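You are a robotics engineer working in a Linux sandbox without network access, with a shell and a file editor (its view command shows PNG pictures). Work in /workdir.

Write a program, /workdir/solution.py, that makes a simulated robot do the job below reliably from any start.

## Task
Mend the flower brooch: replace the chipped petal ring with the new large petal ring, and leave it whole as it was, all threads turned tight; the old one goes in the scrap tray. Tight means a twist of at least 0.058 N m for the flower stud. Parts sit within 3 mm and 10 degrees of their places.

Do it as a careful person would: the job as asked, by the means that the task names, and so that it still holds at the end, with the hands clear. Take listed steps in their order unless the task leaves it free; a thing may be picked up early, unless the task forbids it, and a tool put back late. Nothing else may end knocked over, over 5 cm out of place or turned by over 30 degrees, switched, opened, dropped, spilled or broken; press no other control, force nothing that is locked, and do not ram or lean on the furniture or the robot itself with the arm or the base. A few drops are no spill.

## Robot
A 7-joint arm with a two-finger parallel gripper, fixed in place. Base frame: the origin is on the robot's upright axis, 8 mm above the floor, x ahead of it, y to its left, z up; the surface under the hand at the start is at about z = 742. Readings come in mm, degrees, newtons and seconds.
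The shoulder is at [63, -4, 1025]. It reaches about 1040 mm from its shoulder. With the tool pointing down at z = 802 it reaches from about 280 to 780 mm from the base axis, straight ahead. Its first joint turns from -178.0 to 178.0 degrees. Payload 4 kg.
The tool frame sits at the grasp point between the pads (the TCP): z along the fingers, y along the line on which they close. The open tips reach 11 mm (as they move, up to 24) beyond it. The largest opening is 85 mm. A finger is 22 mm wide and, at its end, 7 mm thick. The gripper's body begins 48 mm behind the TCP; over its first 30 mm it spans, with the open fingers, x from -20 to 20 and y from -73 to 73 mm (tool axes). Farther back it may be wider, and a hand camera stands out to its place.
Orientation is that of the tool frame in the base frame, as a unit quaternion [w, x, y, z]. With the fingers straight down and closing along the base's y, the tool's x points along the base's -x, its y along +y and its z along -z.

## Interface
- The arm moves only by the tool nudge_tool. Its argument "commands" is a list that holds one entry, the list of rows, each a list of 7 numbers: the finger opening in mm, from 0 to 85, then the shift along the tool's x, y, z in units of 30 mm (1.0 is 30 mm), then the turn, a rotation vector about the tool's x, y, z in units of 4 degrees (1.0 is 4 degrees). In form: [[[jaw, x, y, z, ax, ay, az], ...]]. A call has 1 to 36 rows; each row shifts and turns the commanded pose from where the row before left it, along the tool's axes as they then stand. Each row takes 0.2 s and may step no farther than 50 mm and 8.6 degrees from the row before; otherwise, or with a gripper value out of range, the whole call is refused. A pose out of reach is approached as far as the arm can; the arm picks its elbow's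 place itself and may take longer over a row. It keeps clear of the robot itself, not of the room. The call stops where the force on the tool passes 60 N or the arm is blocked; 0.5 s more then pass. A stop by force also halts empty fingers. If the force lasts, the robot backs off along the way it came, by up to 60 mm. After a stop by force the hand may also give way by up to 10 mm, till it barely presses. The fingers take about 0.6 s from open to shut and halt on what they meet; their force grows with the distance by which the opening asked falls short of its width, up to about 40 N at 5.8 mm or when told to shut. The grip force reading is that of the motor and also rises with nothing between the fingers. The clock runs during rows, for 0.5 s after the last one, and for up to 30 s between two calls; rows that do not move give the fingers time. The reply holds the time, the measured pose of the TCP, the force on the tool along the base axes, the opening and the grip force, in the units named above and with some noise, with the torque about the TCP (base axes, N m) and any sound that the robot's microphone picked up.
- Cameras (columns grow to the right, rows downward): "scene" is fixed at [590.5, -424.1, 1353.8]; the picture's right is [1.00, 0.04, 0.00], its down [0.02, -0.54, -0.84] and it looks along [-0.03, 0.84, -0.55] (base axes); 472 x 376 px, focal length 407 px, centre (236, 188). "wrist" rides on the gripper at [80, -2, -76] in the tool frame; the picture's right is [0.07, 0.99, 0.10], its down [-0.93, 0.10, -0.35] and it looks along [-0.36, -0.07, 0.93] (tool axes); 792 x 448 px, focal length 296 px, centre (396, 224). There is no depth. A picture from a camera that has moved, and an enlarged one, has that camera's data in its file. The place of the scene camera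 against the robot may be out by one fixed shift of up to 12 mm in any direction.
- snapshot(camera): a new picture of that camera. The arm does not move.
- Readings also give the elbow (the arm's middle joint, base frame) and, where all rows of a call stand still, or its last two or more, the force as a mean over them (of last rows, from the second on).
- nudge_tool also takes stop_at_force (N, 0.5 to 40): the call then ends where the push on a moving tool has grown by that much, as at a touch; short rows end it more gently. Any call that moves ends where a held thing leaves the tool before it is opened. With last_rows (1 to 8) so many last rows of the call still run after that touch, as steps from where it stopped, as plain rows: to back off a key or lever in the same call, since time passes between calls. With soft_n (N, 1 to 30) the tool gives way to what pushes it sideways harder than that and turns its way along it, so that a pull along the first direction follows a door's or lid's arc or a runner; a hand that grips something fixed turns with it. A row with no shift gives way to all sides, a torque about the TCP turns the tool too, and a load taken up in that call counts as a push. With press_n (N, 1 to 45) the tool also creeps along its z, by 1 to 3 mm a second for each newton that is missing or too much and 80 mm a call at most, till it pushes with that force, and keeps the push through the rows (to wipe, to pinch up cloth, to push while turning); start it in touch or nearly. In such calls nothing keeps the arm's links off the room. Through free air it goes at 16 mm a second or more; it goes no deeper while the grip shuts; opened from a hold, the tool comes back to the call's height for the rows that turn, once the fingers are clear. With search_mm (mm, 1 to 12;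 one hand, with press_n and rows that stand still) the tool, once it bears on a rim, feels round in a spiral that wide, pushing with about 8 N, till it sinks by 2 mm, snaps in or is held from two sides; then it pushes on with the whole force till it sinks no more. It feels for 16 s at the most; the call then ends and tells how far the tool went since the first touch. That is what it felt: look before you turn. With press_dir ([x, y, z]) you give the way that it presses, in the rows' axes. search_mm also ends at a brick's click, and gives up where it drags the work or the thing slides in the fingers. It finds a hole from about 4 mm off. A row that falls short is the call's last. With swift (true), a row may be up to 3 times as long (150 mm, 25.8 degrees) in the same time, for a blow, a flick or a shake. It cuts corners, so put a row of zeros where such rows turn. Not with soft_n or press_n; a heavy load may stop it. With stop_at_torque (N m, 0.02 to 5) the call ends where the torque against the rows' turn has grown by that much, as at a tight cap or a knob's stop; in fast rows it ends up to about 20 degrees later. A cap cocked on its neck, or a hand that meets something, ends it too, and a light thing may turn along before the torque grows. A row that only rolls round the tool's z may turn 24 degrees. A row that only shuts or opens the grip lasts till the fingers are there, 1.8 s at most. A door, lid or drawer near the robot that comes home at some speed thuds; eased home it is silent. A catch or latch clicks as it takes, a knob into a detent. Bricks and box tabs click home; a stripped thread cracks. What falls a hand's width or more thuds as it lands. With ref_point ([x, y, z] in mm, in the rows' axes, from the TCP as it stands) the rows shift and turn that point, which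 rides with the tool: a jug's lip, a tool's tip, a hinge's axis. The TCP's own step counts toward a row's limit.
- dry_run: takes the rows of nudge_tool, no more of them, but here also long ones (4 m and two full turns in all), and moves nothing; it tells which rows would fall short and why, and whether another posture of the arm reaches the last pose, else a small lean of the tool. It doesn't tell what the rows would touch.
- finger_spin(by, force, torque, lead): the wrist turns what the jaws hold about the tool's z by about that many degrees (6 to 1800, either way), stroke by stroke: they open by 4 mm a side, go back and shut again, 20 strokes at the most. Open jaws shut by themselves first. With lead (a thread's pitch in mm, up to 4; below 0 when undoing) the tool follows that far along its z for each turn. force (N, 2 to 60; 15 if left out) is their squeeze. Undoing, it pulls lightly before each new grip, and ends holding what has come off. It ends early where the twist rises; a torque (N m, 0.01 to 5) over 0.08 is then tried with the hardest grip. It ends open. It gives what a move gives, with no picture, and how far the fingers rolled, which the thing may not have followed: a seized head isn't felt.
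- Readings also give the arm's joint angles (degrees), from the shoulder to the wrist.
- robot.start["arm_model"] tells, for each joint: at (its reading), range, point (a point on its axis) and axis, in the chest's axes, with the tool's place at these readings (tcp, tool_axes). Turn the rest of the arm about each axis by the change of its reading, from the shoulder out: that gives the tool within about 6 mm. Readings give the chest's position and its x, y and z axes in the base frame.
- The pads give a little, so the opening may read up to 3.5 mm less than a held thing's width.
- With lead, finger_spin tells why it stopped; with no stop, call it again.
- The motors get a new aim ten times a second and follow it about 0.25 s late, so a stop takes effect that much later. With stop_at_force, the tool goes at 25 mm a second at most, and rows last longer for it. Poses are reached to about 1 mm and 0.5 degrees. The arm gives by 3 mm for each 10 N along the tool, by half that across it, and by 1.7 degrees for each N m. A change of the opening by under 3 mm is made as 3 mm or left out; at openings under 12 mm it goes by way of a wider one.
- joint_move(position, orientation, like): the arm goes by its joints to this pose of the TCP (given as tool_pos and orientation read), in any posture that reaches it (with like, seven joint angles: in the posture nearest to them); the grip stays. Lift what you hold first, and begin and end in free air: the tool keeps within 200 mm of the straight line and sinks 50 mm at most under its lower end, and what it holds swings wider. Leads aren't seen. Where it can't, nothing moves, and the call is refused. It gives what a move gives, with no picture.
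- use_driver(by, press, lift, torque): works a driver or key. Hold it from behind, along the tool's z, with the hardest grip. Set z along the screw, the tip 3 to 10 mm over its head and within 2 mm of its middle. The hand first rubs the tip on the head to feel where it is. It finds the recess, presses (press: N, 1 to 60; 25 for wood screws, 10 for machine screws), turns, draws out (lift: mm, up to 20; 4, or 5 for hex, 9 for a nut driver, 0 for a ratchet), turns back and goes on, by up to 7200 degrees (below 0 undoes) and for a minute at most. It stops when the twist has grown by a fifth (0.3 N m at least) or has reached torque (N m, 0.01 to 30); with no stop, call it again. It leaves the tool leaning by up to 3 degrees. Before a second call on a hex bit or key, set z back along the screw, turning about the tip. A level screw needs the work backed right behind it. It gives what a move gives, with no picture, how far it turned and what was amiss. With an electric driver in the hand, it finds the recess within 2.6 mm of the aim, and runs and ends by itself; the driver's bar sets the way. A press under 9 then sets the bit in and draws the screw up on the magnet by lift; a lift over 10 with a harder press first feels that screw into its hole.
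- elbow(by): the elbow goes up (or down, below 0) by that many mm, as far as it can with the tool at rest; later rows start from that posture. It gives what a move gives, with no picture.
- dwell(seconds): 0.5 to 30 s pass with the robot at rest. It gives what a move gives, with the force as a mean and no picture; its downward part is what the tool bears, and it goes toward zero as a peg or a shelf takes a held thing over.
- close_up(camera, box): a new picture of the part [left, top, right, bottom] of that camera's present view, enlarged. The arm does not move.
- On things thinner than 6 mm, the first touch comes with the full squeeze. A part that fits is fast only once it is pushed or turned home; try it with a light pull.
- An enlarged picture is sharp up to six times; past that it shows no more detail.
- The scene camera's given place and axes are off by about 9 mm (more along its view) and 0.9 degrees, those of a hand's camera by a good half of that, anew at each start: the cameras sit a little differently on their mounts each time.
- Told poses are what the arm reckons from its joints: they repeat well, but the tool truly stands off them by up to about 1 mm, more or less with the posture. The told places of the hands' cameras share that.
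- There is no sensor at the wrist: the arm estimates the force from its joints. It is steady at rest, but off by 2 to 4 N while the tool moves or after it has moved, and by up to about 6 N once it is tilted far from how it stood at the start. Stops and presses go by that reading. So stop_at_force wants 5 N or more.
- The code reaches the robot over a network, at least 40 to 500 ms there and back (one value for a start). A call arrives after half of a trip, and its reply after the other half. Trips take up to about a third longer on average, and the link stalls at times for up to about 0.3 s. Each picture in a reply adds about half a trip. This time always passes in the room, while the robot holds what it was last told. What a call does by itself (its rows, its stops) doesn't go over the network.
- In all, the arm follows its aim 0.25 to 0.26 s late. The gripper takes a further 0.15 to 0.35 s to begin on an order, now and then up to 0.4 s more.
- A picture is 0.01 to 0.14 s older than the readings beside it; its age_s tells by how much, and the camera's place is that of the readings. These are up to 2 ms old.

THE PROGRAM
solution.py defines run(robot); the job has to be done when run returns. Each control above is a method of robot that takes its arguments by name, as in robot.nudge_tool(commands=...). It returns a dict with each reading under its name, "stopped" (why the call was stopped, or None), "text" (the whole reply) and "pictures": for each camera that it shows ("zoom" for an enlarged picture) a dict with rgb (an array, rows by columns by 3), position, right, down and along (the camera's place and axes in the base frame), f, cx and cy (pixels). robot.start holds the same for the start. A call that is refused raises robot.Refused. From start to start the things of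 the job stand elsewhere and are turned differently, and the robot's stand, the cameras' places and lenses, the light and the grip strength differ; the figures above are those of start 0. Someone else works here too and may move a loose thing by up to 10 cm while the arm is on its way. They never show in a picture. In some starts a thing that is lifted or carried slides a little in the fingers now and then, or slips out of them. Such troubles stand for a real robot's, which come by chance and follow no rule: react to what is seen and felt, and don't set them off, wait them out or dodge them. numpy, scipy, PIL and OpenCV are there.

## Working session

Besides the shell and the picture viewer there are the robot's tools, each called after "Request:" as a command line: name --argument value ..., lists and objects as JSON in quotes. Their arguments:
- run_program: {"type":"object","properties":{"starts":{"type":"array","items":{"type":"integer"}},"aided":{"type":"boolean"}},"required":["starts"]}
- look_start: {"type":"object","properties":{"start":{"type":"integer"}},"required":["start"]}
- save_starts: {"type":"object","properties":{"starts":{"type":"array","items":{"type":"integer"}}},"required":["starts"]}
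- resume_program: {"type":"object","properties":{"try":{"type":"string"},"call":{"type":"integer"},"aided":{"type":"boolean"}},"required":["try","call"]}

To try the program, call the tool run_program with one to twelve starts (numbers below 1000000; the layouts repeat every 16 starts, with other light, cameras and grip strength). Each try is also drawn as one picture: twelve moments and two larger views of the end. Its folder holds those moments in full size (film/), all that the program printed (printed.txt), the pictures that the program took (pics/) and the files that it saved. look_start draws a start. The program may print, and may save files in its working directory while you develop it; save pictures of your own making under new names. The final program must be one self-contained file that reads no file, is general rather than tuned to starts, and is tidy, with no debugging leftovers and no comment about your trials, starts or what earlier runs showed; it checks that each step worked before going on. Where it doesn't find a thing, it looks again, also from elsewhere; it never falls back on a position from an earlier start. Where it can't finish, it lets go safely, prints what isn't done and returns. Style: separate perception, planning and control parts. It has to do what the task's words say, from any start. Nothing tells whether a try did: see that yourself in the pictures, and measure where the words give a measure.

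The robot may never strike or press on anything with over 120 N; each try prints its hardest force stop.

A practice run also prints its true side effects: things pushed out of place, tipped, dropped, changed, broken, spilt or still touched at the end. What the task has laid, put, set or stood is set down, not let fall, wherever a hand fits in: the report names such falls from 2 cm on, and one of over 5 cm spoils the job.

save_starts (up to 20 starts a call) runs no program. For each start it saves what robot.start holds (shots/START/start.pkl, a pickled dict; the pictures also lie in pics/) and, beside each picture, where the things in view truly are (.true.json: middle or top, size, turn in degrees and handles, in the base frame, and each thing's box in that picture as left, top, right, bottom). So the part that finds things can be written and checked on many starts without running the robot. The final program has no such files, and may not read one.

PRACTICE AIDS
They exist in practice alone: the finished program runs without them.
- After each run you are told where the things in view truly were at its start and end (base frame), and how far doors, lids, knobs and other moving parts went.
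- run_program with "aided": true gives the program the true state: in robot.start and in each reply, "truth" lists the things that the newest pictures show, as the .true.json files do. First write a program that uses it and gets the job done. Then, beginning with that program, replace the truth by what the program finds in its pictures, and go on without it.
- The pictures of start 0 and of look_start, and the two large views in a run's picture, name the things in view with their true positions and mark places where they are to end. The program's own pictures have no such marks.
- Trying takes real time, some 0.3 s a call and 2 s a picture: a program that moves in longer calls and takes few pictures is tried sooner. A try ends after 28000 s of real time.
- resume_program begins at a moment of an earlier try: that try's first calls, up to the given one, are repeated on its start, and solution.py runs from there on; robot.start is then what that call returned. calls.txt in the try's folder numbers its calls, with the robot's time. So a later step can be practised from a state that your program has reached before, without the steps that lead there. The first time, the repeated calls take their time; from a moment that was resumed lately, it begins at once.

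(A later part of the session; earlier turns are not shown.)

```bash
cd /workdir && ls -la . src dev && wc -l src/* && cat dev/build.sh && cat src/00_head.py src/10_geom.py src/20_solids.py
```

```text
.:
total 104
drwxr-xr-x  9 agent agent  4096 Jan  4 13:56 .
drwxr-xr-x 22 root  root   4096 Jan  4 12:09 ..
drwxr-xr-x  2 agent agent  4096 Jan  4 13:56 dev
drwxr-xr-x  3 agent agent  4096 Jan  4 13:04 old
drwxr-xr-x  2 agent agent  4096 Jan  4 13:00 pics
drwxr-xr-x 34 agent agent  4096 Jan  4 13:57 runs
drwxr-xr-x 18 agent agent  4096 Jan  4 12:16 shots
-rw-r--r--  1 agent agent 61895 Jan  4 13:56 solution.py
drwxr-xr-x  2 agent agent  4096 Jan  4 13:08 src
drwxr-xr-x  3 agent agent  4096 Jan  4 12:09 start0
-rw-r--r--  1 agent agent  1100 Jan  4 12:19 tab.py

dev:
total 140
drwxr-xr-x 2 agent agent 4096 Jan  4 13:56 .
drwxr-xr-x 9 agent agent 4096 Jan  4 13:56 ..
-rw-r--r-- 1 agent agent 4011 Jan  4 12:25 base.py
-rw-r--r-- 1 agent agent  197 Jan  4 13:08 build.sh
-rw-r--r-- 1 agent agent 5098 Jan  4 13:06 cal.pkl
-rw-r--r-- 1 agent agent 1296 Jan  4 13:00 d1.py
-rw-r--r-- 1 agent agent  323 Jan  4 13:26 ed.py
-rw-r--r-- 1 agent agent 1165 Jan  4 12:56 f1.py
-rw-r--r-- 1 agent agent 1387 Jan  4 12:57 f2.py
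-rw-r--r-- 1 agent agent 1656 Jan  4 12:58 f3.py
-rw-r--r-- 1 agent agent 3176 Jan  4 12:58 f4.py
-rw-r--r-- 1 agent agent 3717 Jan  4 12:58 f5.py
-rw-r--r-- 1 agent agent 2011 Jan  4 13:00 f6.py
-rw-r--r-- 1 agent agent  732 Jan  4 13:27 free.py
-rw-r--r-- 1 agent agent 5651 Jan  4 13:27 harness.py
-rw-r--r-- 1 agent agent  146 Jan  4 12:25 last.sh
-rw-r--r-- 1 agent agent 1941 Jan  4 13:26 lib.py
-rw-r--r-- 1 agent agent  521 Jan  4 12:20 mont.py
-rw-r--r-- 1 agent agent  536 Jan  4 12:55 pk.py
-rw-r--r-- 1 agent agent 3359 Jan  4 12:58 shapefit.py
-rw-r--r-- 1 agent agent  702 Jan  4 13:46 state.py
-rw-r--r-- 1 agent agent 2601 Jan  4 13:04 t1.py
-rw-r--r-- 1 agent agent  661 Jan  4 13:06 t2.py
-rw-r--r-- 1 agent agent  570 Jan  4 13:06 t3.py
-rw-r--r-- 1 agent agent 1523 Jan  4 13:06 t4.py
-rw-r--r-- 1 agent agent  627 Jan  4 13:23 tr.py
-rw-r--r-- 1 agent agent  389 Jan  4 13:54 vw.py
-rw-r--r-- 1 agent agent 1570 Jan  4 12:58 x1.pkl
-rw-r--r-- 1 agent agent 1685 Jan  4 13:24 x1.py
-rw-r--r-- 1 agent agent 2061 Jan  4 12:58 x2.pkl
-rw-r--r-- 1 agent agent 1282 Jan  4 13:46 x2.py
-rw-r--r-- 1 agent agent 4007 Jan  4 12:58 x3.pkl
-rw-r--r-- 1 agent agent  632 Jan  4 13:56 x3.py

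src:
total 80
drwxr-xr-x 2 agent agent  4096 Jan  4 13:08 .
drwxr-xr-x 9 agent agent  4096 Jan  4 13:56 ..
-rw-r--r-- 1 agent agent   426 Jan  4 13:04 00_head.py
-rw-r--r-- 1 agent agent  2341 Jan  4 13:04 10_geom.py
-rw-r--r-- 1 agent agent  3753 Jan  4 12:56 20_solids.py
-rw-r--r-- 1 agent agent  3020 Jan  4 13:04 30_view.py
-rw-r--r-- 1 agent agent  7380 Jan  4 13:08 40_fit.py
-rw-r--r-- 1 agent agent  3804 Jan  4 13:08 50_things.py
-rw-r--r-- 1 agent agent  9008 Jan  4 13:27 60_find.py
-rw-r--r-- 1 agent agent  7347 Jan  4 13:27 70_plan.py
-rw-r--r-- 1 agent agent  4959 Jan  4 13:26 80_control.py
-rw-r--r-- 1 agent agent 13574 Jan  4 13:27 90_job.py
   18 src/00_head.py
   87 src/10_geom.py
   87 src/20_solids.py
   62 src/30_view.py
  144 src/40_fit.py
  105 src/50_things.py
  179 src/60_find.py
  165 src/70_plan.py
  114 src/80_control.py
  325 src/90_job.py
 1286 total
cd /workdir; if [ "$1" = final ]; then cat src/*.py > solution.py; else cat src/*.py dev/harness.py $1 > solution.py; fi; python3 -m py_compile solution.py && wc -l solution.py; rm -rf __pycache__
"""Mend the flower brooch: swap its chipped petal ring for the new one.

Lengths are in mm, angles in degrees, and places in the base frame unless said otherwise.
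"""
import math
from dataclasses import dataclass, field
from typing import Callable

import cv2
import numpy as np
from scipy.optimize import least_squares
from scipy.spatial.transform import Rotation


class Setback(Exception):
    """A step did not work."""


# --------------------------------------------------------------------------- geometry

UP = np.array([0.0, 0.0, 1.0])


def unit(v):
    return v / np.maximum(np.linalg.norm(v, axis=-1, keepdims=True), 1e-9)


def wrap(angle, period=360.0):
    return (angle + period / 2) % period - period / 2


def heading(angle):
    return np.array([math.cos(math.radians(angle)), math.sin(math.radians(angle)), 0.0])


def bearing(v):
    return math.degrees(math.atan2(v[1], v[0]))


def at_height(point, z):
    return np.array([point[0], point[1], z], float)


def level_distance(a, b):
    return np.linalg.norm((np.asarray(a) - np.asarray(b))[..., :2], axis=-1)


def turn(vector):
    """Rotation matrix of a rotation vector in degrees."""
    return cv2.Rodrigues(np.radians(np.asarray(vector, float)))[0]


def turn_vector(matrix):
    return Rotation.from_matrix(matrix).as_rotvec(degrees=True)


@dataclass
class Pose:
    """A frame: its origin and its axes (columns) in the parent frame."""
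    p: np.ndarray
    R: np.ndarray

    def __matmul__(self, other):
        return Pose(self.p + self.R @ other.p, self.R @ other.R)

    def inverse(self):
        return Pose(-self.R.T @ self.p, self.R.T)

    def apply(self, points):
        return np.asarray(points) @ self.R.T + self.p

    def shifted(self, by):
        return Pose(self.p + by, self.R)

    def nudged(self, numbers):
        """Shifted by numbers[:3] and turned about its origin by numbers[3:6]."""
        return Pose(self.p + numbers[:3], turn(numbers[3:6]) @ self.R)

    def rolled(self, angle):
        return Pose(self.p, self.R @ turn(angle * UP))

    def swung(self, vector, pivot):
        return Pose(pivot + turn(vector) @ (self.p - pivot), turn(vector) @ self.R)

    def gap_to(self, other):
        """The shift and the turn that lead to another pose."""
        return other.p - self.p, turn_vector(other.R @ self.R.T)

    def near(self, other, distance, angle):
        shift, twist = self.gap_to(other)
        return np.linalg.norm(shift) < distance and np.linalg.norm(twist) < angle

    @property
    def tilt(self):
        return math.degrees(math.acos(np.clip(self.R[2, 2], -1, 1)))

    @property
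    def yaw(self):
        return bearing(self.R[:, 0])


def upright(point, yaw=0.0):
    return Pose(np.array(point, float), turn([0, 0, yaw]))


# --------------------------------------------------------------------------- perception: shapes
# Every piece gives its contour as seen from an eye (points and tangents) and tells which
# points it hides from that eye.

def circle_points(count):
    angles = (np.arange(count) + 0.5) * 2 * np.pi / count
    return np.cos(angles)[:, None], np.sin(angles)[:, None]


class Lobe:
    """An ellipsoid that points away from the z axis: a petal, a leaf or a dome."""

    def __init__(self, angle, radius, height, rise, half_axes, count=28):
        self.centre = radius * heading(angle) + height * UP
        self.stretch = turn([0, 0, angle]) @ turn([0, -rise, 0]) @ np.diag(half_axes)
        self.shrink = np.linalg.inv(self.stretch)
        self.count = count

    def contour(self, eye):
        e = self.shrink @ (eye - self.centre)
        u = unit(np.cross(e, [1.0, 0.01, 0.0]))
        v = np.cross(unit(e), u)
        cos, sin = circle_points(self.count)
        points = e / (e @ e) + math.sqrt(1 - 1 / (e @ e)) * (cos * u + sin * v)
        return points @ self.stretch.T + self.centre, (cos * v - sin * u) @ self.stretch.T

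    def hides(self, points, eye):
        start = (points - self.centre) @ self.shrink.T
        ray = unit((eye - points) @ self.shrink.T)
        nearest = start + np.maximum(-np.sum(start * ray, 1), 0)[:, None] * ray
        return np.sum(nearest ** 2, 1) < 0.98


class Rim:
    """A level circle round the z axis."""

    def __init__(self, radius, height, count=32):
        cos, sin = circle_points(count)
        self.points = np.hstack([radius * cos, radius * sin, np.full_like(cos, height)])
        self.tangents = np.hstack([-sin, cos, 0 * cos])

    def contour(self, eye):
        return self.points, self.tangents

    def hides(self, points, eye):
        return np.zeros(len(points), bool)


class Frame(Rim):
    """The straight sides of a level rectangle."""

    def __init__(self, length, width, height, count=20):
        steps = np.linspace(-0.8, 0.8, count)[:, None]
        sides = [(heading(a), heading(a + 90)) for a in (0, 90, 180, 270)]
        square = np.vstack([out + steps * along for out, along in sides])
        self.points = square * [length / 2, width / 2, 0] + height * UP
        self.tangents = np.vstack([np.tile(along, (count, 1)) for _, along in sides])


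class Barrel:
    """A cylinder round the z axis; its contour is its two sides."""

    def __init__(self, radius, low, high, count=0):
        self.radius, self.low, self.high, self.count = radius, low, high, count

    def contour(self, eye):
        spread = math.degrees(math.acos(min(1.0, self.radius / max(math.hypot(*eye[:2]), 1e-6))))
        heights = np.linspace(self.low, self.high, self.count + 2)[1:-1, None] * UP
        points = np.vstack([self.radius * heading(bearing(eye) + s) + heights for s in (-spread, spread)])
        return points, np.tile(UP, (len(points), 1))

    def hides(self, points, eye):
        ray = eye - points + 1e-9
        span = np.sort((np.array([self.low + 0.05, self.high - 0.05]) - points[:, 2:]) / ray[:, 2:], axis=1)
        along = -np.sum(points[:, :2] * ray[:, :2], 1) / np.sum(ray[:, :2] ** 2, 1)
        along = np.clip(along, np.maximum(span[:, 0], 0), span[:, 1])
        gap = np.linalg.norm(points[:, :2] + along[:, None] * ray[:, :2], axis=1)
        return (span[:, 1] > 0) & (gap < self.radius - 0.05)


def outline(shape, eye, cover=()):
    """The contour of a shape (a list of pieces) that neither it nor `cover` hides."""
    points, tangents = (np.vstack(a) for a in zip(*(piece.contour(eye) for piece in shape)))
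    hidden = np.any([piece.hides(points, eye) for piece in (*shape, *cover)], axis=0)
    return points[~hidden], unit(tangents[~hidden])
```

```bash
cd /workdir && cat src/30_view.py src/40_fit.py src/50_things.py
```

```text
# --------------------------------------------------------------------------- perception: pictures

class View:
    """A picture with its camera; `blinds` are boxes in the frame `tool` that block its sight."""

    def __init__(self, picture, correction=None, tool=None, blinds=()):
        self.rgb = np.ascontiguousarray(picture["rgb"], np.uint8)
        self.f = picture["f"]
        self.centre = np.array([picture["cx"], picture["cy"]]) - 0.5
        axes = np.array([picture[k] for k in ("right", "down", "along")], float).T
        self.told = Pose(np.array(picture["position"], float), Rotation.from_matrix(axes).as_matrix())
        self.camera = self.told @ correction if correction else self.told
        self.tool, self.blinds = tool, blinds
        lab = cv2.cvtColor(self.rgb.astype(np.float32) / 255, cv2.COLOR_RGB2Lab)
        self.lab = cv2.GaussianBlur(lab, (0, 0), 0.9)

    def project(self, points, camera=None):
        local = (camera or self.camera).inverse().apply(points)
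        return self.f * local[..., :2] / np.maximum(local[..., 2:], 1e-3) + self.centre

    def on_level(self, pixel, z):
        ray = self.camera.R @ np.append((np.asarray(pixel) - self.centre) / self.f, 1)
        return self.camera.p + ray * (z - self.camera.p[2]) / ray[2]

    def pixels_per_mm(self, point):
        return self.f / max(self.camera.inverse().apply(point)[2], 1.0)

    def colours(self, pixels):
        grid = np.asarray(pixels, np.float32).reshape(len(pixels), -1, 2)
        values = cv2.remap(self.lab, grid, None, cv2.INTER_LINEAR, borderMode=cv2.BORDER_REPLICATE)
        return values.reshape(*np.shape(pixels)[:-1], 3)

    def sees(self, points):
        """Which points lie in the picture and not behind the hand."""
        pixels = self.project(points)
        seen = np.all((pixels > 2) & (pixels < np.array(self.rgb.shape[1::-1]) - 3), axis=-1)
        if self.tool is not None:
            to_tool = self.tool.inverse()
            eye = to_tool.apply(self.camera.p)
            rays = to_tool.apply(points) - eye + 1e-9
            for low, high in self.blinds:
                a, b = (low - eye) / rays, (high - eye) / rays
                enter, leave = np.minimum(a, b).max(-1), np.maximum(a, b).min(-1)
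                seen &= (enter > leave) | (enter > 1) | (leave < 0)
        return seen


def tip_reach(opening):
    """How far the finger tips stand beyond the TCP."""
    return math.sqrt(57.5 ** 2 - (opening / 2 - 5.5) ** 2) - 33.0


def hand_boxes(opening):
    """Boxes in the tool frame round the pads, the finger links and the gripper's body."""
    half, tip = opening / 2, tip_reach(opening)
    boxes = [([-38, -45, -150], [38, 45, -48])]
    for near, far, width, front in ((half - 0.3, half + 8, 11.7, tip + 0.7), (half + 3, half + 20, 14, tip - 13),
                                    (half + 3, 75, 20, tip - 36)):
        boxes += [([-width, near, -60], [width, far, front]), ([-width, -far, -60], [width, -near, front])]
    return np.array(boxes, float)


class Map:
    """A view laid flat on a level plane: a square round `middle`, `step` mm to a cell."""

    def __init__(self, view, middle, radius, step):
        self.step, half = step, int(radius / step)
        x, y = np.meshgrid(*[np.arange(-half, half + 1) * step] * 2)
        self.points = middle + np.stack([x, y, 0 * x], -1)
        self.seen = view.sees(self.points)
        smooth = cv2.GaussianBlur(view.lab, (0, 0), min(0.4 * step * view.pixels_per_mm(middle), 5))
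        self.lab = cv2.remap(smooth, view.project(self.points).astype(np.float32), None, cv2.INTER_LINEAR,
                             borderMode=cv2.BORDER_REPLICATE)


def edge_field(lab, seen, spread):
    """Edge directions as doubled angles (cos, sin); their length is near 1 at every clear edge."""
    gx, gy = (cv2.Sobel(lab, cv2.CV_32F, *order, scale=1 / 8) for order in ((1, 0), (0, 1)))
    cos, sin, power = (cv2.GaussianBlur(a.sum(2), (0, 0), spread)
                       for a in (gx * gx - gy * gy, 2 * gx * gy, gx * gx + gy * gy))
    floor = 4 * np.median(power[seen]) + 0.1 if seen.any() else 1.0
    return (np.stack([cos, sin], -1) * (seen / (power + floor))[..., None]).astype(np.float32)


def doubled_normals(tangents):
    x, y = unit(tangents).T
    return np.stack([y * y - x * x, -2 * x * y], -1)


@dataclass
class Model:
    """A shape at its present size, with the pieces of other things that stand in front of it."""
    shape: list
    size: float = 1.0
    cover: tuple = ()

    def contour(self, view, pose):
        """The visible contour in the model's own frame."""
        points, tangents = outline(self.shape, pose.inverse().apply(view.camera.p) / self.size, self.cover)
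        seen = view.sees(pose.apply(points * self.size))
        return points[seen] * self.size, tangents[seen]


def peaks(scores, count, spacing):
    """The highest values of an array that lie `spacing` cells apart, with their cells."""
    scores = scores.astype(np.float32)
    for _ in range(count):
        row, column = np.unravel_index(scores.argmax(), scores.shape)
        yield float(scores[row, column]), (row, column)
        cv2.circle(scores, (int(column), int(row)), int(spacing), float(scores.min()), -1)


def search(view, model, poses, radius, step=0.6, count=1):
    """Slides poses that lie over one another sideways by up to `radius`; gives the best (score, pose)."""
    found, maps, eye = [], {}, view.camera.p
    for pose in poses:
        points, tangents = outline(model.shape, pose.inverse().apply(eye) / model.size, model.cover)
        points = pose.apply(points * model.size)
        z = 3 * round(points[:, 2].mean() / 3)
        flat, ahead = (eye + (p - eye) * (z - eye[2]) / (p - eye)[:, 2:]
                       for p in (points, points + tangents @ pose.R.T))
        cells = np.round((flat - pose.p)[:, :2] / step).astype(int)
        half = np.abs(cells).max()
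        if z not in maps:
            plane = Map(view, at_height(pose.p, z), radius + half * step, step)
            maps[z] = plane, edge_field(plane.lab, plane.seen, 1.0), level_distance(plane.points, pose.p) < radius
        plane, edges, allowed = maps[z]
        kernel = np.zeros((2 * half + 1, 2 * half + 1, 2), np.float32)
        np.add.at(kernel, (cells[:, 1] + half, cells[:, 0] + half), doubled_normals((ahead - flat)[:, :2]))
        scores = sum(cv2.filter2D(edges[..., k], -1, kernel[..., k], borderType=cv2.BORDER_CONSTANT) for k in (0, 1))
        found += [(score, Pose(at_height(plane.points[cell], pose.p[2]), pose.R))
                  for score, cell in peaks(scores * allowed / len(cells), count, 15 / step)]
    best = []
    for score, pose in sorted(found, key=lambda hit: -hit[0]):
        if len(best) < count and all(level_distance(pose.p, other.p) > 15 for _, other in best):
            best.append((score, pose))
    return best


def nearest_edges(view, points, tangents, reach):
    """Looks across the contour for edges: their pixels, normals (mm per pixel) and weights."""
    pixels = view.project(points)
    along = unit(view.project(points + 0.1 * tangents) - pixels)
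    across = along[:, ::-1] * [1, -1]
    density = view.pixels_per_mm(points.mean(0))
    span = max(3, round(reach * density))
    steps = np.arange(-span - 2, span + 3)
    lines = pixels[:, None] + steps[:, None] * across[:, None]
    profiles = np.mean([view.colours(lines + s * density * along[:, None]) for s in (-0.3, 0, 0.3)], axis=0)
    slope = np.linalg.norm(profiles[:, 2:] - profiles[:, :-2], axis=2) / 2
    before, middle, after = slope[:, :-2], slope[:, 1:-1], slope[:, 2:]
    merit = middle * (middle >= np.maximum(before, after)) * np.exp(-(steps[2:-2] / span) ** 2)
    pick = np.arange(len(points)), merit.argmax(1)
    shift = 0.5 * (before - after)[pick] / np.minimum((before + after - 2 * middle)[pick], -1e-6)
    offsets = steps[2:-2][pick[1]] + np.clip(shift, -0.5, 0.5)
    return pixels + offsets[:, None] * across, across / density, merit[pick] ** 2 / (merit[pick] ** 2 + 3)


def adjust(sightings, place, spreads, reaches, start=None):
    """Finds the numbers that lay models on the edges in their views.

    `sightings` holds (view, model) pairs; place(numbers, i) gives the camera, the pose and the
    change of size for sighting i; `spreads` tells how far from 0 each number may lie.
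    """
    numbers = np.zeros(len(spreads)) if start is None else np.array(start, float)
    for reach in reaches:
        normal = np.diag(1 / np.square(spreads))
        pull = normal @ numbers
        for i, (view, model) in enumerate(sightings):
            view.camera, pose, size = place(numbers, i)
            points, tangents = model.contour(view, pose)
            if len(points) < 8:
                continue
            edges, across, weights = nearest_edges(view, pose.apply(points * size), tangents @ pose.R.T, reach)

            def misfit(trial):
                camera, pose, size = place(trial, i)
                return np.sum((view.project(pose.apply(points * size), camera) - edges) * across, 1)

            errors = misfit(numbers)
            slopes = np.array([(misfit(numbers + d) - errors) / 0.01 for d in 0.01 * np.eye(len(numbers))])
            weighted = slopes * weights / (1 + (errors / (0.3 * reach)) ** 2) / 0.25 ** 2
            normal, pull = normal + weighted @ slopes.T, pull + weighted @ errors
        numbers = numbers - np.linalg.solve(normal, pull)
    return numbers


def fit(views, model, pose, spreads, grain=0.6):
    """The pose near the given one at which the model fits all views."""
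    numbers = adjust([(view, model) for view in views], lambda n, i: (views[i].camera, pose.nudged(n), 1.0),
                     spreads, grain * np.array([3, 3, 2.5, 2.5, 1.7, 1.7, 1.2, 1.2]))
    return pose.nudged(numbers)


def agreement(view, model, pose):
    """From 0 to 1: how much of the model's contour lies along edges of the picture."""
    points, tangents = model.contour(view, pose)
    if len(points) < 20:
        return 0.0
    pixels = view.project(pose.apply(points))
    edges = edge_field(view.lab, np.ones(view.lab.shape[:2], bool), max(0.7, 0.15 * view.pixels_per_mm(pose.p)))
    columns, rows = np.round(pixels).astype(int).T
    wanted = doubled_normals(view.project(pose.apply(points + 0.1 * tangents)) - pixels)
    return float(np.mean(np.sum(edges[rows, columns] * wanted, 1)))


# --------------------------------------------------------------------------- perception: the things

def chroma(lab):
    return np.hypot(lab[..., 1], lab[..., 2])


def hue(lab):
    return np.degrees(np.arctan2(lab[..., 2], lab[..., 1]))


def tinted(middle, spread, strength):
    """A test for colours of about this hue."""
    return lambda lab: (np.abs(wrap(hue(lab) - middle)) < spread) & (chroma(lab) > strength)


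def is_pale(lab):
    return (chroma(lab) < 25) & (lab[..., 0] > 25)


is_red, is_gold, is_green, is_blue = tinted(18, 32, 22), tinted(80, 35, 25), tinted(145, 30, 20), tinted(255, 45, 7)


def wreath(radius, height, count):
    return np.array([radius * heading(a) + height * UP for a in np.arange(count) * 360 / count])


@dataclass(eq=False)
class Part:
    """A part of the brooch at its usual size, with its origin in its middle."""
    name: str
    shape: list
    radius: float
    height: float
    width: float        # between the pads
    seat: float         # how high over the desk its middle sits in the brooch
    colour: Callable
    skin: np.ndarray    # points that show this colour
    grain: float = 0.6  # how finely it is searched for


PETAL = 45.0
PETALS = np.arange(0, 360, PETAL)
LARGE_SHAPE = [*(Lobe(a, 15.93, 0.9, 18.8, [11.45, 8.19, 1.2]) for a in PETALS),
               Rim(5.95, 3.75, 24), Rim(2.35, 2.8, 12), Barrel(6.75, -5.3, 2.8)]
SMALL_SHAPE = [*(Lobe(a, 11.8, 1.2, 18.1, [6.8, 5.6, 1.6]) for a in PETALS),
               Rim(6.69, 2.85, 24), Rim(2.41, 3.0, 12), Barrel(7.2, -3.8, 2.4)]
STUD_SHAPE = [Rim(7.23, -6.23, 48), Barrel(7.2, -6.23, 1.8, 8), Barrel(7.2, 1.7, 3.25), Rim(7.2, 3.25, 16),
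              Barrel(6.5, 1.8, 5.9), Rim(6.55, 5.9, 48)]

OLD_RING = Part("chipped petal ring", LARGE_SHAPE, 27.0, 10.6, 50.5, 69.1, is_red, wreath(14, 0.5, 24))
NEW_RING = Part("new petal ring", LARGE_SHAPE, 27.0, 10.6, 50.5, 69.1, is_red, wreath(14, 0.5, 24))
SMALL_RING = Part("small petal ring", SMALL_SHAPE, 18.3, 7.6, 34.2, 76.6, is_pale, wreath(12.5, 2, 24))
STUD = Part("flower stud", STUD_SHAPE, 7.2, 16.3, 14.1, 88.55, is_gold, wreath(4, 0, 24), 0.3)
PARTS = (OLD_RING, NEW_RING, SMALL_RING, STUD)

POST_TOP = 87.1
LEAVES = (-25, -155)
VISE_SHAPE = [Rim(50.05, 11.8, 96), *(Lobe(a, 23.1, 59.3, 0, [15.2, 7.6, 1.0], 40) for a in LEAVES),
              Rim(12.5, 62.75), Barrel(12.5, 60, 62.75), Barrel(20, 12, 52)]
BLOSSOM_COVER = (Barrel(26, 69, 74),)
STUD_COVER = (Barrel(8, -3, 20),)
TRAY_SIZE, TRAY_FLOOR = (115, 95.5, 21), 4.0
HOLDER_SIZE, HOLDER_PIN = (86, 86, 11), 16.0
ROUGH_DESK = 742.0


@dataclass
class Bench:
    """What is known of the things on the desk."""
    size: float
    vise: Pose
    tray: Pose = None
    holder: Pose = None
    places: dict = field(default_factory=dict)

    @property
    def desk(self):
        return self.vise.p[2]

    def model(self, part):
        return Model(part.shape, self.size)

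    def seat(self, part):
        return self.vise.shifted(part.seat * self.size * UP)

    def on_post(self, part):
        place = self.places.get(part)
        return bool(place and level_distance(place.p, self.vise.p) < 4 and place.p[2] > self.desk + 55)

    def in_tray(self, part):
        place = self.places.get(part)
        inside = np.array(TRAY_SIZE) * [0.5, 0.5, 1] - [part.radius, part.radius, 5]
        return bool(place and self.tray and np.all(np.abs(self.tray.inverse().apply(place.p)) < inside))

    def move_vise(self, vise):
        for part in list(filter(self.on_post, PARTS)):
            self.places[part] = vise @ self.vise.inverse() @ self.places[part]
        self.vise = vise

    def move_tray(self, tray):
        for part in list(filter(self.in_tray, PARTS)):
            self.places[part] = self.places[part].shifted(tray.p - self.tray.p)
        self.tray = tray
```

```bash
cd /workdir && cat src/60_find.py src/70_plan.py
```

```text
# --------------------------------------------------------------------------- perception: finding things

def in_reach(point):
    return 230 < math.hypot(*point[:2]) < 860


def share(view, points, colour):
    """The share of these points that the view shows in this colour."""
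    return float(np.mean(colour(view.colours(view.project(points))) & view.sees(points)))


def blue_discs(view, desk):
    """Places on the desk that look like the foot of the vise."""
    plane = Map(view, view.on_level(view.centre, desk + 12), 600, 4)
    radii = np.hypot(*np.mgrid[-80:81:4, -80:81:4])
    inside, outside = (radii > 28) & (radii < 48), (radii > 60) & (radii < 80)
    blue = (is_blue(plane.lab) & plane.seen).astype(np.float32)
    scores = cv2.filter2D(blue, -1, inside / inside.sum() - outside / outside.sum())
    return [at_height(plane.points[cell], desk) for score, cell in peaks(scores, 6, 20) if score > 0.35]


def find_blossom(view, near):
    """The small ring under its stud, near this point."""
    poses = [upright(near + dz * UP, yaw) for dz in (-12, -6, 0, 6, 12, 18) for yaw in np.arange(0, PETAL, 5)]
    score, pose = search(view, Model(SMALL_SHAPE, 1.0, STUD_COVER), poses, 35)[0]
    return pose if score > 0.45 and share(view, pose.apply(SMALL_RING.skin), is_pale) > 0.5 else None


def camera_correction(numbers):
    return upright([0, 0, 0]).nudged(numbers)


CAMERA_SPREADS = np.array([5, 5, 5, 0.5, 0.5, 0.5])


def calibrate_roughly(views, blossoms):
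    """How the wrist camera sits off its told place (six numbers), and where the blossom is."""
    pixels = [view.project(blossom.p) for view, blossom in zip(views, blossoms)]

    def misfit(numbers):
        correction, point = camera_correction(numbers), numbers[6:]
        errors = [view.project(point, view.told @ correction) - pixel for view, pixel in zip(views, pixels)]
        weights = [[1 / (0.4 * view.pixels_per_mm(blossoms[0].p))] for view in views]
        return np.r_[np.ravel(np.multiply(errors, weights)), numbers[:6] / CAMERA_SPREADS,
                     (point[2] - ROUGH_DESK - SMALL_RING.seat) / 15]

    return np.split(least_squares(misfit, np.r_[np.zeros(6), blossoms[-1].p]).x, [6])


def calibrate(views, blossoms):
    """From views of the whole brooch: the wrist camera's correction and the bench."""
    camera, middle = calibrate_roughly(views, blossoms)
    blossom, model = upright(middle, blossoms[-1].yaw), Model(SMALL_SHAPE, 1.0, STUD_COVER)

    def place(numbers, i):
        pose = blossom.shifted(numbers[6:9]).rolled(numbers[9])
        return views[i].told @ camera_correction(numbers), pose, 1 + numbers[10] / 100

    numbers = adjust([(view, model) for view in views], place, [*CAMERA_SPREADS, 3, 3, 3, 5, 3],
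                     (2, 1.5, 1, 1, 0.7, 0.7, 0.5), np.r_[camera, np.zeros(5)])
    _, blossom, model.size = place(numbers, 0)
    if min(agreement(view, model, blossom) for view in views) < 0.45:
        raise Setback("the views of the brooch disagree")
    vise = blossom.shifted(-SMALL_RING.seat * model.size * UP)
    vise = max((vise.rolled(a) for a in PETALS), key=lambda pose: sum(leafiness(v, pose) for v in views))
    bench = Bench(model.size, vise)
    bench.places = {part: bench.seat(part) for part in (OLD_RING, SMALL_RING, STUD)}
    return camera_correction(numbers), bench


def leafiness(view, vise):
    tips = [radius * heading(leaf + a) + 60 * UP for leaf in LEAVES for a in (-7, 0, 7) for radius in (29, 33)]
    return share(view, vise.apply(tips), is_green)


def find_vise(view, bench, radius):
    """The vise, within `radius` of where it was."""
    _, pose = search(view, Model(VISE_SHAPE[:1], bench.size), [bench.vise], radius, 1.0)[0]
    turns = sorted(np.arange(-180, 180, 4), key=abs)
    pose = max((pose.rolled(a) for a in turns), key=lambda turned: round(2 * leafiness(view, turned), 1))
    covered = bench.on_post(OLD_RING) or bench.on_post(NEW_RING)
    model = Model(VISE_SHAPE, bench.size, BLOSSOM_COVER if covered else ())
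    pose = fit([view], model, pose, [3, 3, 0.01, 0.01, 0.01, 8])
    blue = share(view, pose.apply(wreath(42, 12, 24)), is_blue)
    return pose if agreement(view, model, pose) > 0.5 and blue > 0.25 else None


def find_box(view, bench, sides, near, radius):
    """A grey, rectangular thing on the desk: the tray or the holder."""
    model = Model([Frame(*sides)], bench.size)
    poses = [upright(at_height(near, bench.desk), yaw) for yaw in np.arange(0, 90 if sides[0] == sides[1] else 180, 3)]
    for score, pose in search(view, model, poses, radius, 2.0, 3):
        if score > 0.58 and in_reach(pose.p) and share(view, pose.apply(wreath(0.35 * sides[1], 11, 24)), is_pale) > 0.5:
            return fit([view], model, pose, [2, 2, 0.01, 0.01, 0.01, 2], 1.2)
    return None


def attitudes(part, tilts):
    """Orientations of a part that is tipped by these angles in any direction."""
    yaws = [0] if part is STUD else np.arange(0, PETAL, 5)
    return [turn(tilt * heading(way)) @ turn(yaw * UP) for tilt in tilts for yaw in yaws
            for way in np.linspace(0, 360, 1 + round(23 * math.sin(math.radians(tilt))), endpoint=False)]


def looks_like(view, part, pose):
    return share(view, pose.apply(part.skin), part.colour) > 0.6


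def spot_part(view, bench, part, near, radius):
    """Rough poses at which a loose part may be, the likeliest first."""
    rest = bench.desk + part.height / 2
    levels = {round(rest), round(rest + HOLDER_SIZE[2])}
    poses = [Pose(at_height(near, z), R) for z in levels for R in attitudes(part, (0, 90) if part is STUD else (0,))]
    hits = search(view, bench.model(part), poses, radius, 0.6 if radius < 80 else 1.0, 6)
    if level_distance(near, bench.vise.p) < radius:
        poses = [Pose(bench.seat(part).p + dz * UP, R) for dz in (0, 6) for R in attitudes(part, (0,))]
        hits += search(view, bench.model(part), poses, 30)
    others = [place.p for other, place in bench.places.items()
              if other is not part and not (bench.on_post(other) and other.seat < part.seat)]

    def taken(pose):
        gaps = np.linalg.norm(view.project(np.reshape(others, (-1, 3))) - view.project(pose.p), axis=1)
        return np.any(gaps < 12 * view.pixels_per_mm(pose.p))

    return [pose for score, pose in sorted(hits, key=lambda hit: -hit[0])
            if score > 0.42 and in_reach(pose.p) and looks_like(view, part, pose) and not taken(pose)]


def meeting_point(views, points):
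    """Where the lines of sight through these points meet, or the nearest place to the points."""
    normal, pull = 0, 0
    for view, point in zip(views, points):
        ray = unit(point - view.camera.p)
        across = np.eye(3) - 0.995 * np.outer(ray, ray)
        normal, pull = normal + across, pull + across @ point
    return np.linalg.solve(normal, pull)


def measure_part(views, bench, part, guess):
    """The pose of a part that lies near the guess; of a ring's like turns, the one nearest to it."""
    model, best_score, best = bench.model(part), 0.0, None
    like_guess = [guess.R @ R for R in attitudes(part, (0,))]
    for turns in (like_guess, *(attitudes(part, tilts) for tilts in ((0, 14), (180,), (28,), (90,), (45, 155)))):
        poses = [Pose(guess.p + dz * UP, R) for dz in (0, -5, 5) for R in turns]
        hits = [search(view, model, poses, 14, part.grain)[0][1] for view in views]
        pose = Pose(meeting_point(views, [hit.p for hit in hits]), hits[-1].R)
        pose = fit(views, model, pose, [3, 3, 3, 6, 6, 6], part.grain)
        score = min(agreement(view, model, pose) * looks_like(view, part, pose) for view in views)
        if score > best_score + 0.05:
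            best_score, best = score, pose
        if best_score > 0.7:
            break
    if best_score < 0.5:
        return None
    roll = (guess.inverse() @ best).yaw
    return best.rolled(-roll if part is STUD else wrap(roll, PETAL) - roll)


def bare_desk(plane, vise):
    """Which cells of a map show plain wood like that round the vise."""
    distance = level_distance(plane.points, vise.p)
    around = plane.seen & (distance > 60) & (distance < 140)
    if not around.any():
        return around
    wood = np.median(plane.lab[around], axis=0)
    gx, gy = (cv2.Sobel(plane.lab, cv2.CV_32F, *order, scale=1 / 8) for order in ((1, 0), (0, 1)))
    bare = tinted(hue(wood), 16, 0.45 * chroma(wood))(plane.lab) & (np.sum(gx * gx + gy * gy, -1) < 16) & plane.seen
    _, labels, stats, _ = cv2.connectedComponentsWithStats((~bare).astype(np.uint8))
    return bare | (stats[labels, cv2.CC_STAT_AREA] * plane.step ** 2 < 100)


def free_desk(views, vise):
    """Points of the desk round the vise, and how far each is from anything that is not bare desk."""
    planes = [Map(view, vise.p, 280, 2) for view in views]
    bare = np.any([bare_desk(plane, vise) for plane in planes], axis=0)
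    room = cv2.distanceTransform(bare.astype(np.uint8), cv2.DIST_L2, 5) * planes[0].step
    return planes[0].points.reshape(-1, 3), room.ravel()


# --------------------------------------------------------------------------- planning
# The hand points down but for its lean. Its facing is the bearing of its camera's side; its swing
# is that bearing against the arm's own, and so about the angle of the last joint.

SHOULDER = np.array([60.0, 0.0, 1025.0])
WRIST_BEHIND, WRIST_REACH = 310.0, 715.0
HOME_SWING, MAX_SWING = -115.0, 160.0
TRAVEL_HEIGHT = 140.0
CAMERA_BOX = np.array([[[40, -35, -130], [115, 35, -58]]], float)


def azimuth(point):
    return bearing(point - SHOULDER)


def hand_pose(point, facing, lean=(0, 0, 0)):
    side = heading(facing)
    return Pose(np.array(point, float), turn(lean) @ np.column_stack([side, np.cross(-UP, side), -UP]))


def lean_of(hand):
    axis = np.cross(-UP, hand.R[:, 2])
    return unit(axis) * math.degrees(math.atan2(np.linalg.norm(axis), -hand.R[2, 2]))


def swing_of(hand):
    return wrap(bearing(turn(-lean_of(hand)) @ hand.R[:, 0]) - azimuth(hand.p))


def overreach(hand):
    return np.linalg.norm(hand.apply([0, 0, -WRIST_BEHIND]) - SHOULDER) - WRIST_REACH


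def within_reach(hand, pivot):
    """The hand, tipped about a point toward the robot as far as the arm's length needs."""
    for _ in range(25):
        if overreach(hand) < 0:
            break
        hand = hand.swung(2 * heading(azimuth(pivot) - 90), pivot)
    return hand


def viewpoint(target, z, swing=HOME_SWING, past=50.0):
    """A hand at height z, `past` mm beyond the target, so that its camera is nearly over it."""
    facing = azimuth(target) + swing
    return within_reach(hand_pose(at_height(target - past * heading(facing), z), facing), target)


def lookouts(target, desk):
    """High viewpoints that together show the desk all round a place."""
    for aside, swing in ((0, 150), (0, -115), (0, -25), (0, 65), (220, -25), (220, 150), (-220, 150), (-220, -25)):
        yield viewpoint(target + aside * heading(azimuth(target) + 90), desk + 250, swing, 0)


def calibration_hand(blossom, height, swing, lean, past):
    hand = viewpoint(blossom, blossom[2] + height, swing, past)
    return within_reach(hand.swung(lean * hand.R[:, 0], blossom), blossom)


CALIBRATION_VIEWS = ((180, 0, 0, 20), (110, 140, 0, 0), (55, 80, 0, 0), (65, 0, -25, 0), (65, 0, 25, 0),
                     (55, -40, 0, 0), (55, -145, 0, 0), (60, HOME_SWING, 0, 65))


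def waypoints(start, goal, step, last_joint):
    """Poses along a straight line, turning the way round that the last joint allows."""
    first = last_joint + wrap(swing_of(start) - last_joint)
    roll = wrap(swing_of(goal) - first)
    swings = first, first + roll if abs(roll) < 15 else swing_of(goal)
    ends = [np.r_[hand.p, azimuth(hand.p) + swing, lean_of(hand)] for hand, swing in zip((start, goal), swings)]
    change = ends[1] - ends[0]
    count = max(1, np.linalg.norm(change[:3]) / step, abs(change[3]) / 8 + np.linalg.norm(change[4:]) / 3)
    return [hand_pose(way[:3], way[3], way[4:]) for way in np.linspace(*ends, math.ceil(count) + 1)[1:]]


def obstacles(bench, but):
    """For each thing that the hand must keep off, points on its top."""
    clouds = [bench.vise.apply(bench.size * np.vstack([wreath(r, z, 60) for r, z in
                                                       ((50, 12), (40, 12), (30, 12), (45, 48), (38, 61))]))]
    if bench.tray:
        clouds.append(bench.tray.apply(Frame(TRAY_SIZE[0] - 5, TRAY_SIZE[1] - 5, TRAY_SIZE[2]).points))
    if bench.holder:
        clouds += [bench.holder.apply(Frame(*HOLDER_SIZE).points), bench.holder.apply(wreath(2, HOLDER_PIN + 4, 4))]
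    clouds += [place.p + wreath(part.radius, part.height / 2, 24) for part, place in bench.places.items()
               if part is not but and not bench.on_post(part)]
    return clouds


def crowding(hand, openings, clouds):
    """Grows from 0 as the hand comes within a few mm of things."""
    boxes = np.vstack([CAMERA_BOX, *(hand_boxes(opening) for opening in openings)])
    total = 0.0
    for cloud in clouds:
        points = hand.inverse().apply(cloud)[:, None]
        gap = np.maximum(boxes[:, 0] - points, points - boxes[:, 1]).max(-1).min()
        total += max(0.0, 6 - gap) ** 2
    return total


def open_width(bench, part):
    return part.width * bench.size + 13


def easiest(hands, bench, part, swing=HOME_SWING):
    """Of several ways for the hand to stand at a part, the one with room and near the given swing."""
    clouds, openings = obstacles(bench, part), (part.width * bench.size, open_width(bench, part))

    def cost(hand):
        strain = max(0.0, overreach(hand)) + 10 * max(0.0, abs(swing_of(hand)) - MAX_SWING)
        return (crowding(hand, openings, clouds) + 5 * strain + abs(swing_of(hand) - swing) / 45
                + np.linalg.norm(lean_of(hand)) / 2)

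    return min(hands, key=cost)


def grip_on(bench, part, roll, pitch=0.0):
    """The hand in a part's frame, with the lowest corner of its finger tips a little over the part's foot."""
    corner = tip_reach(part.width * bench.size) * math.cos(math.radians(pitch)) + 11 * abs(math.sin(math.radians(pitch)))
    return hand_pose((3.0 - part.height * bench.size / 2 + corner) * UP, roll, pitch * heading(roll + 90))


def plan_grasp(bench, part, place, swing=HOME_SWING):
    """Rings are taken across two pairs of petals, the stud by its barrel."""
    rolls = np.arange(0, 360, 10) if part is STUD else PETALS + PETAL / 2
    return easiest([place @ grip_on(bench, part, roll) for roll in rolls], bench, part, swing)


def plan_placing(bench, part, held, place, rolls=range(0, 360, 10), swing=HOME_SWING):
    """The hand that brings a held part to a place, turned by one of the rolls."""
    return easiest([place.rolled(roll) @ held.inverse() for roll in rolls], bench, part, swing)


def parking_spot(bench, part, points, room):
    """A bare spot near the vise and no nearer to the desk's front edge than need be."""
    for other, place in bench.places.items():
        if other is not part:
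            room = np.minimum(room, level_distance(points, place.p) - other.radius)
    distance = level_distance(points, bench.vise.p)
    outward = (points - bench.vise.p) @ heading(azimuth(bench.vise.p))
    usable = (room > 45) & (distance > 115) & (outward > -40) & (level_distance(points, SHOULDER) < 670)
    merit = np.minimum(room, 70) - 0.2 * distance - 0.2 * np.abs(outward - 40)
    return upright(points[usable][merit[usable].argmax()]) if usable.any() else None


def sits_right(bench, ring):
    if not bench.on_post(ring):
        return False
    place, seat = bench.places[ring], bench.seat(ring)
    return np.linalg.norm(place.p - seat.p) < 2.2 and place.tilt < 5 and abs(wrap(place.yaw - seat.yaw, PETAL)) < 4


def next_action(bench, tight):
    """The part to deal with next and what to do with it; None when the job is done."""
    stack = sorted(filter(bench.on_post, PARTS), key=lambda part: bench.places[part].p[2])
    if OLD_RING in stack[:-1]:
        return stack[-1], "put aside"
    if not bench.in_tray(OLD_RING):
        return OLD_RING, "scrap"
    for ring in (NEW_RING, SMALL_RING):
        if not sits_right(bench, ring):
            return (stack[-1], "put aside") if any(part.seat > ring.seat for part in stack) else (ring, "mount")
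    if STUD not in stack:
        return STUD, "mount"
    return None if tight else (STUD, "tighten")
```

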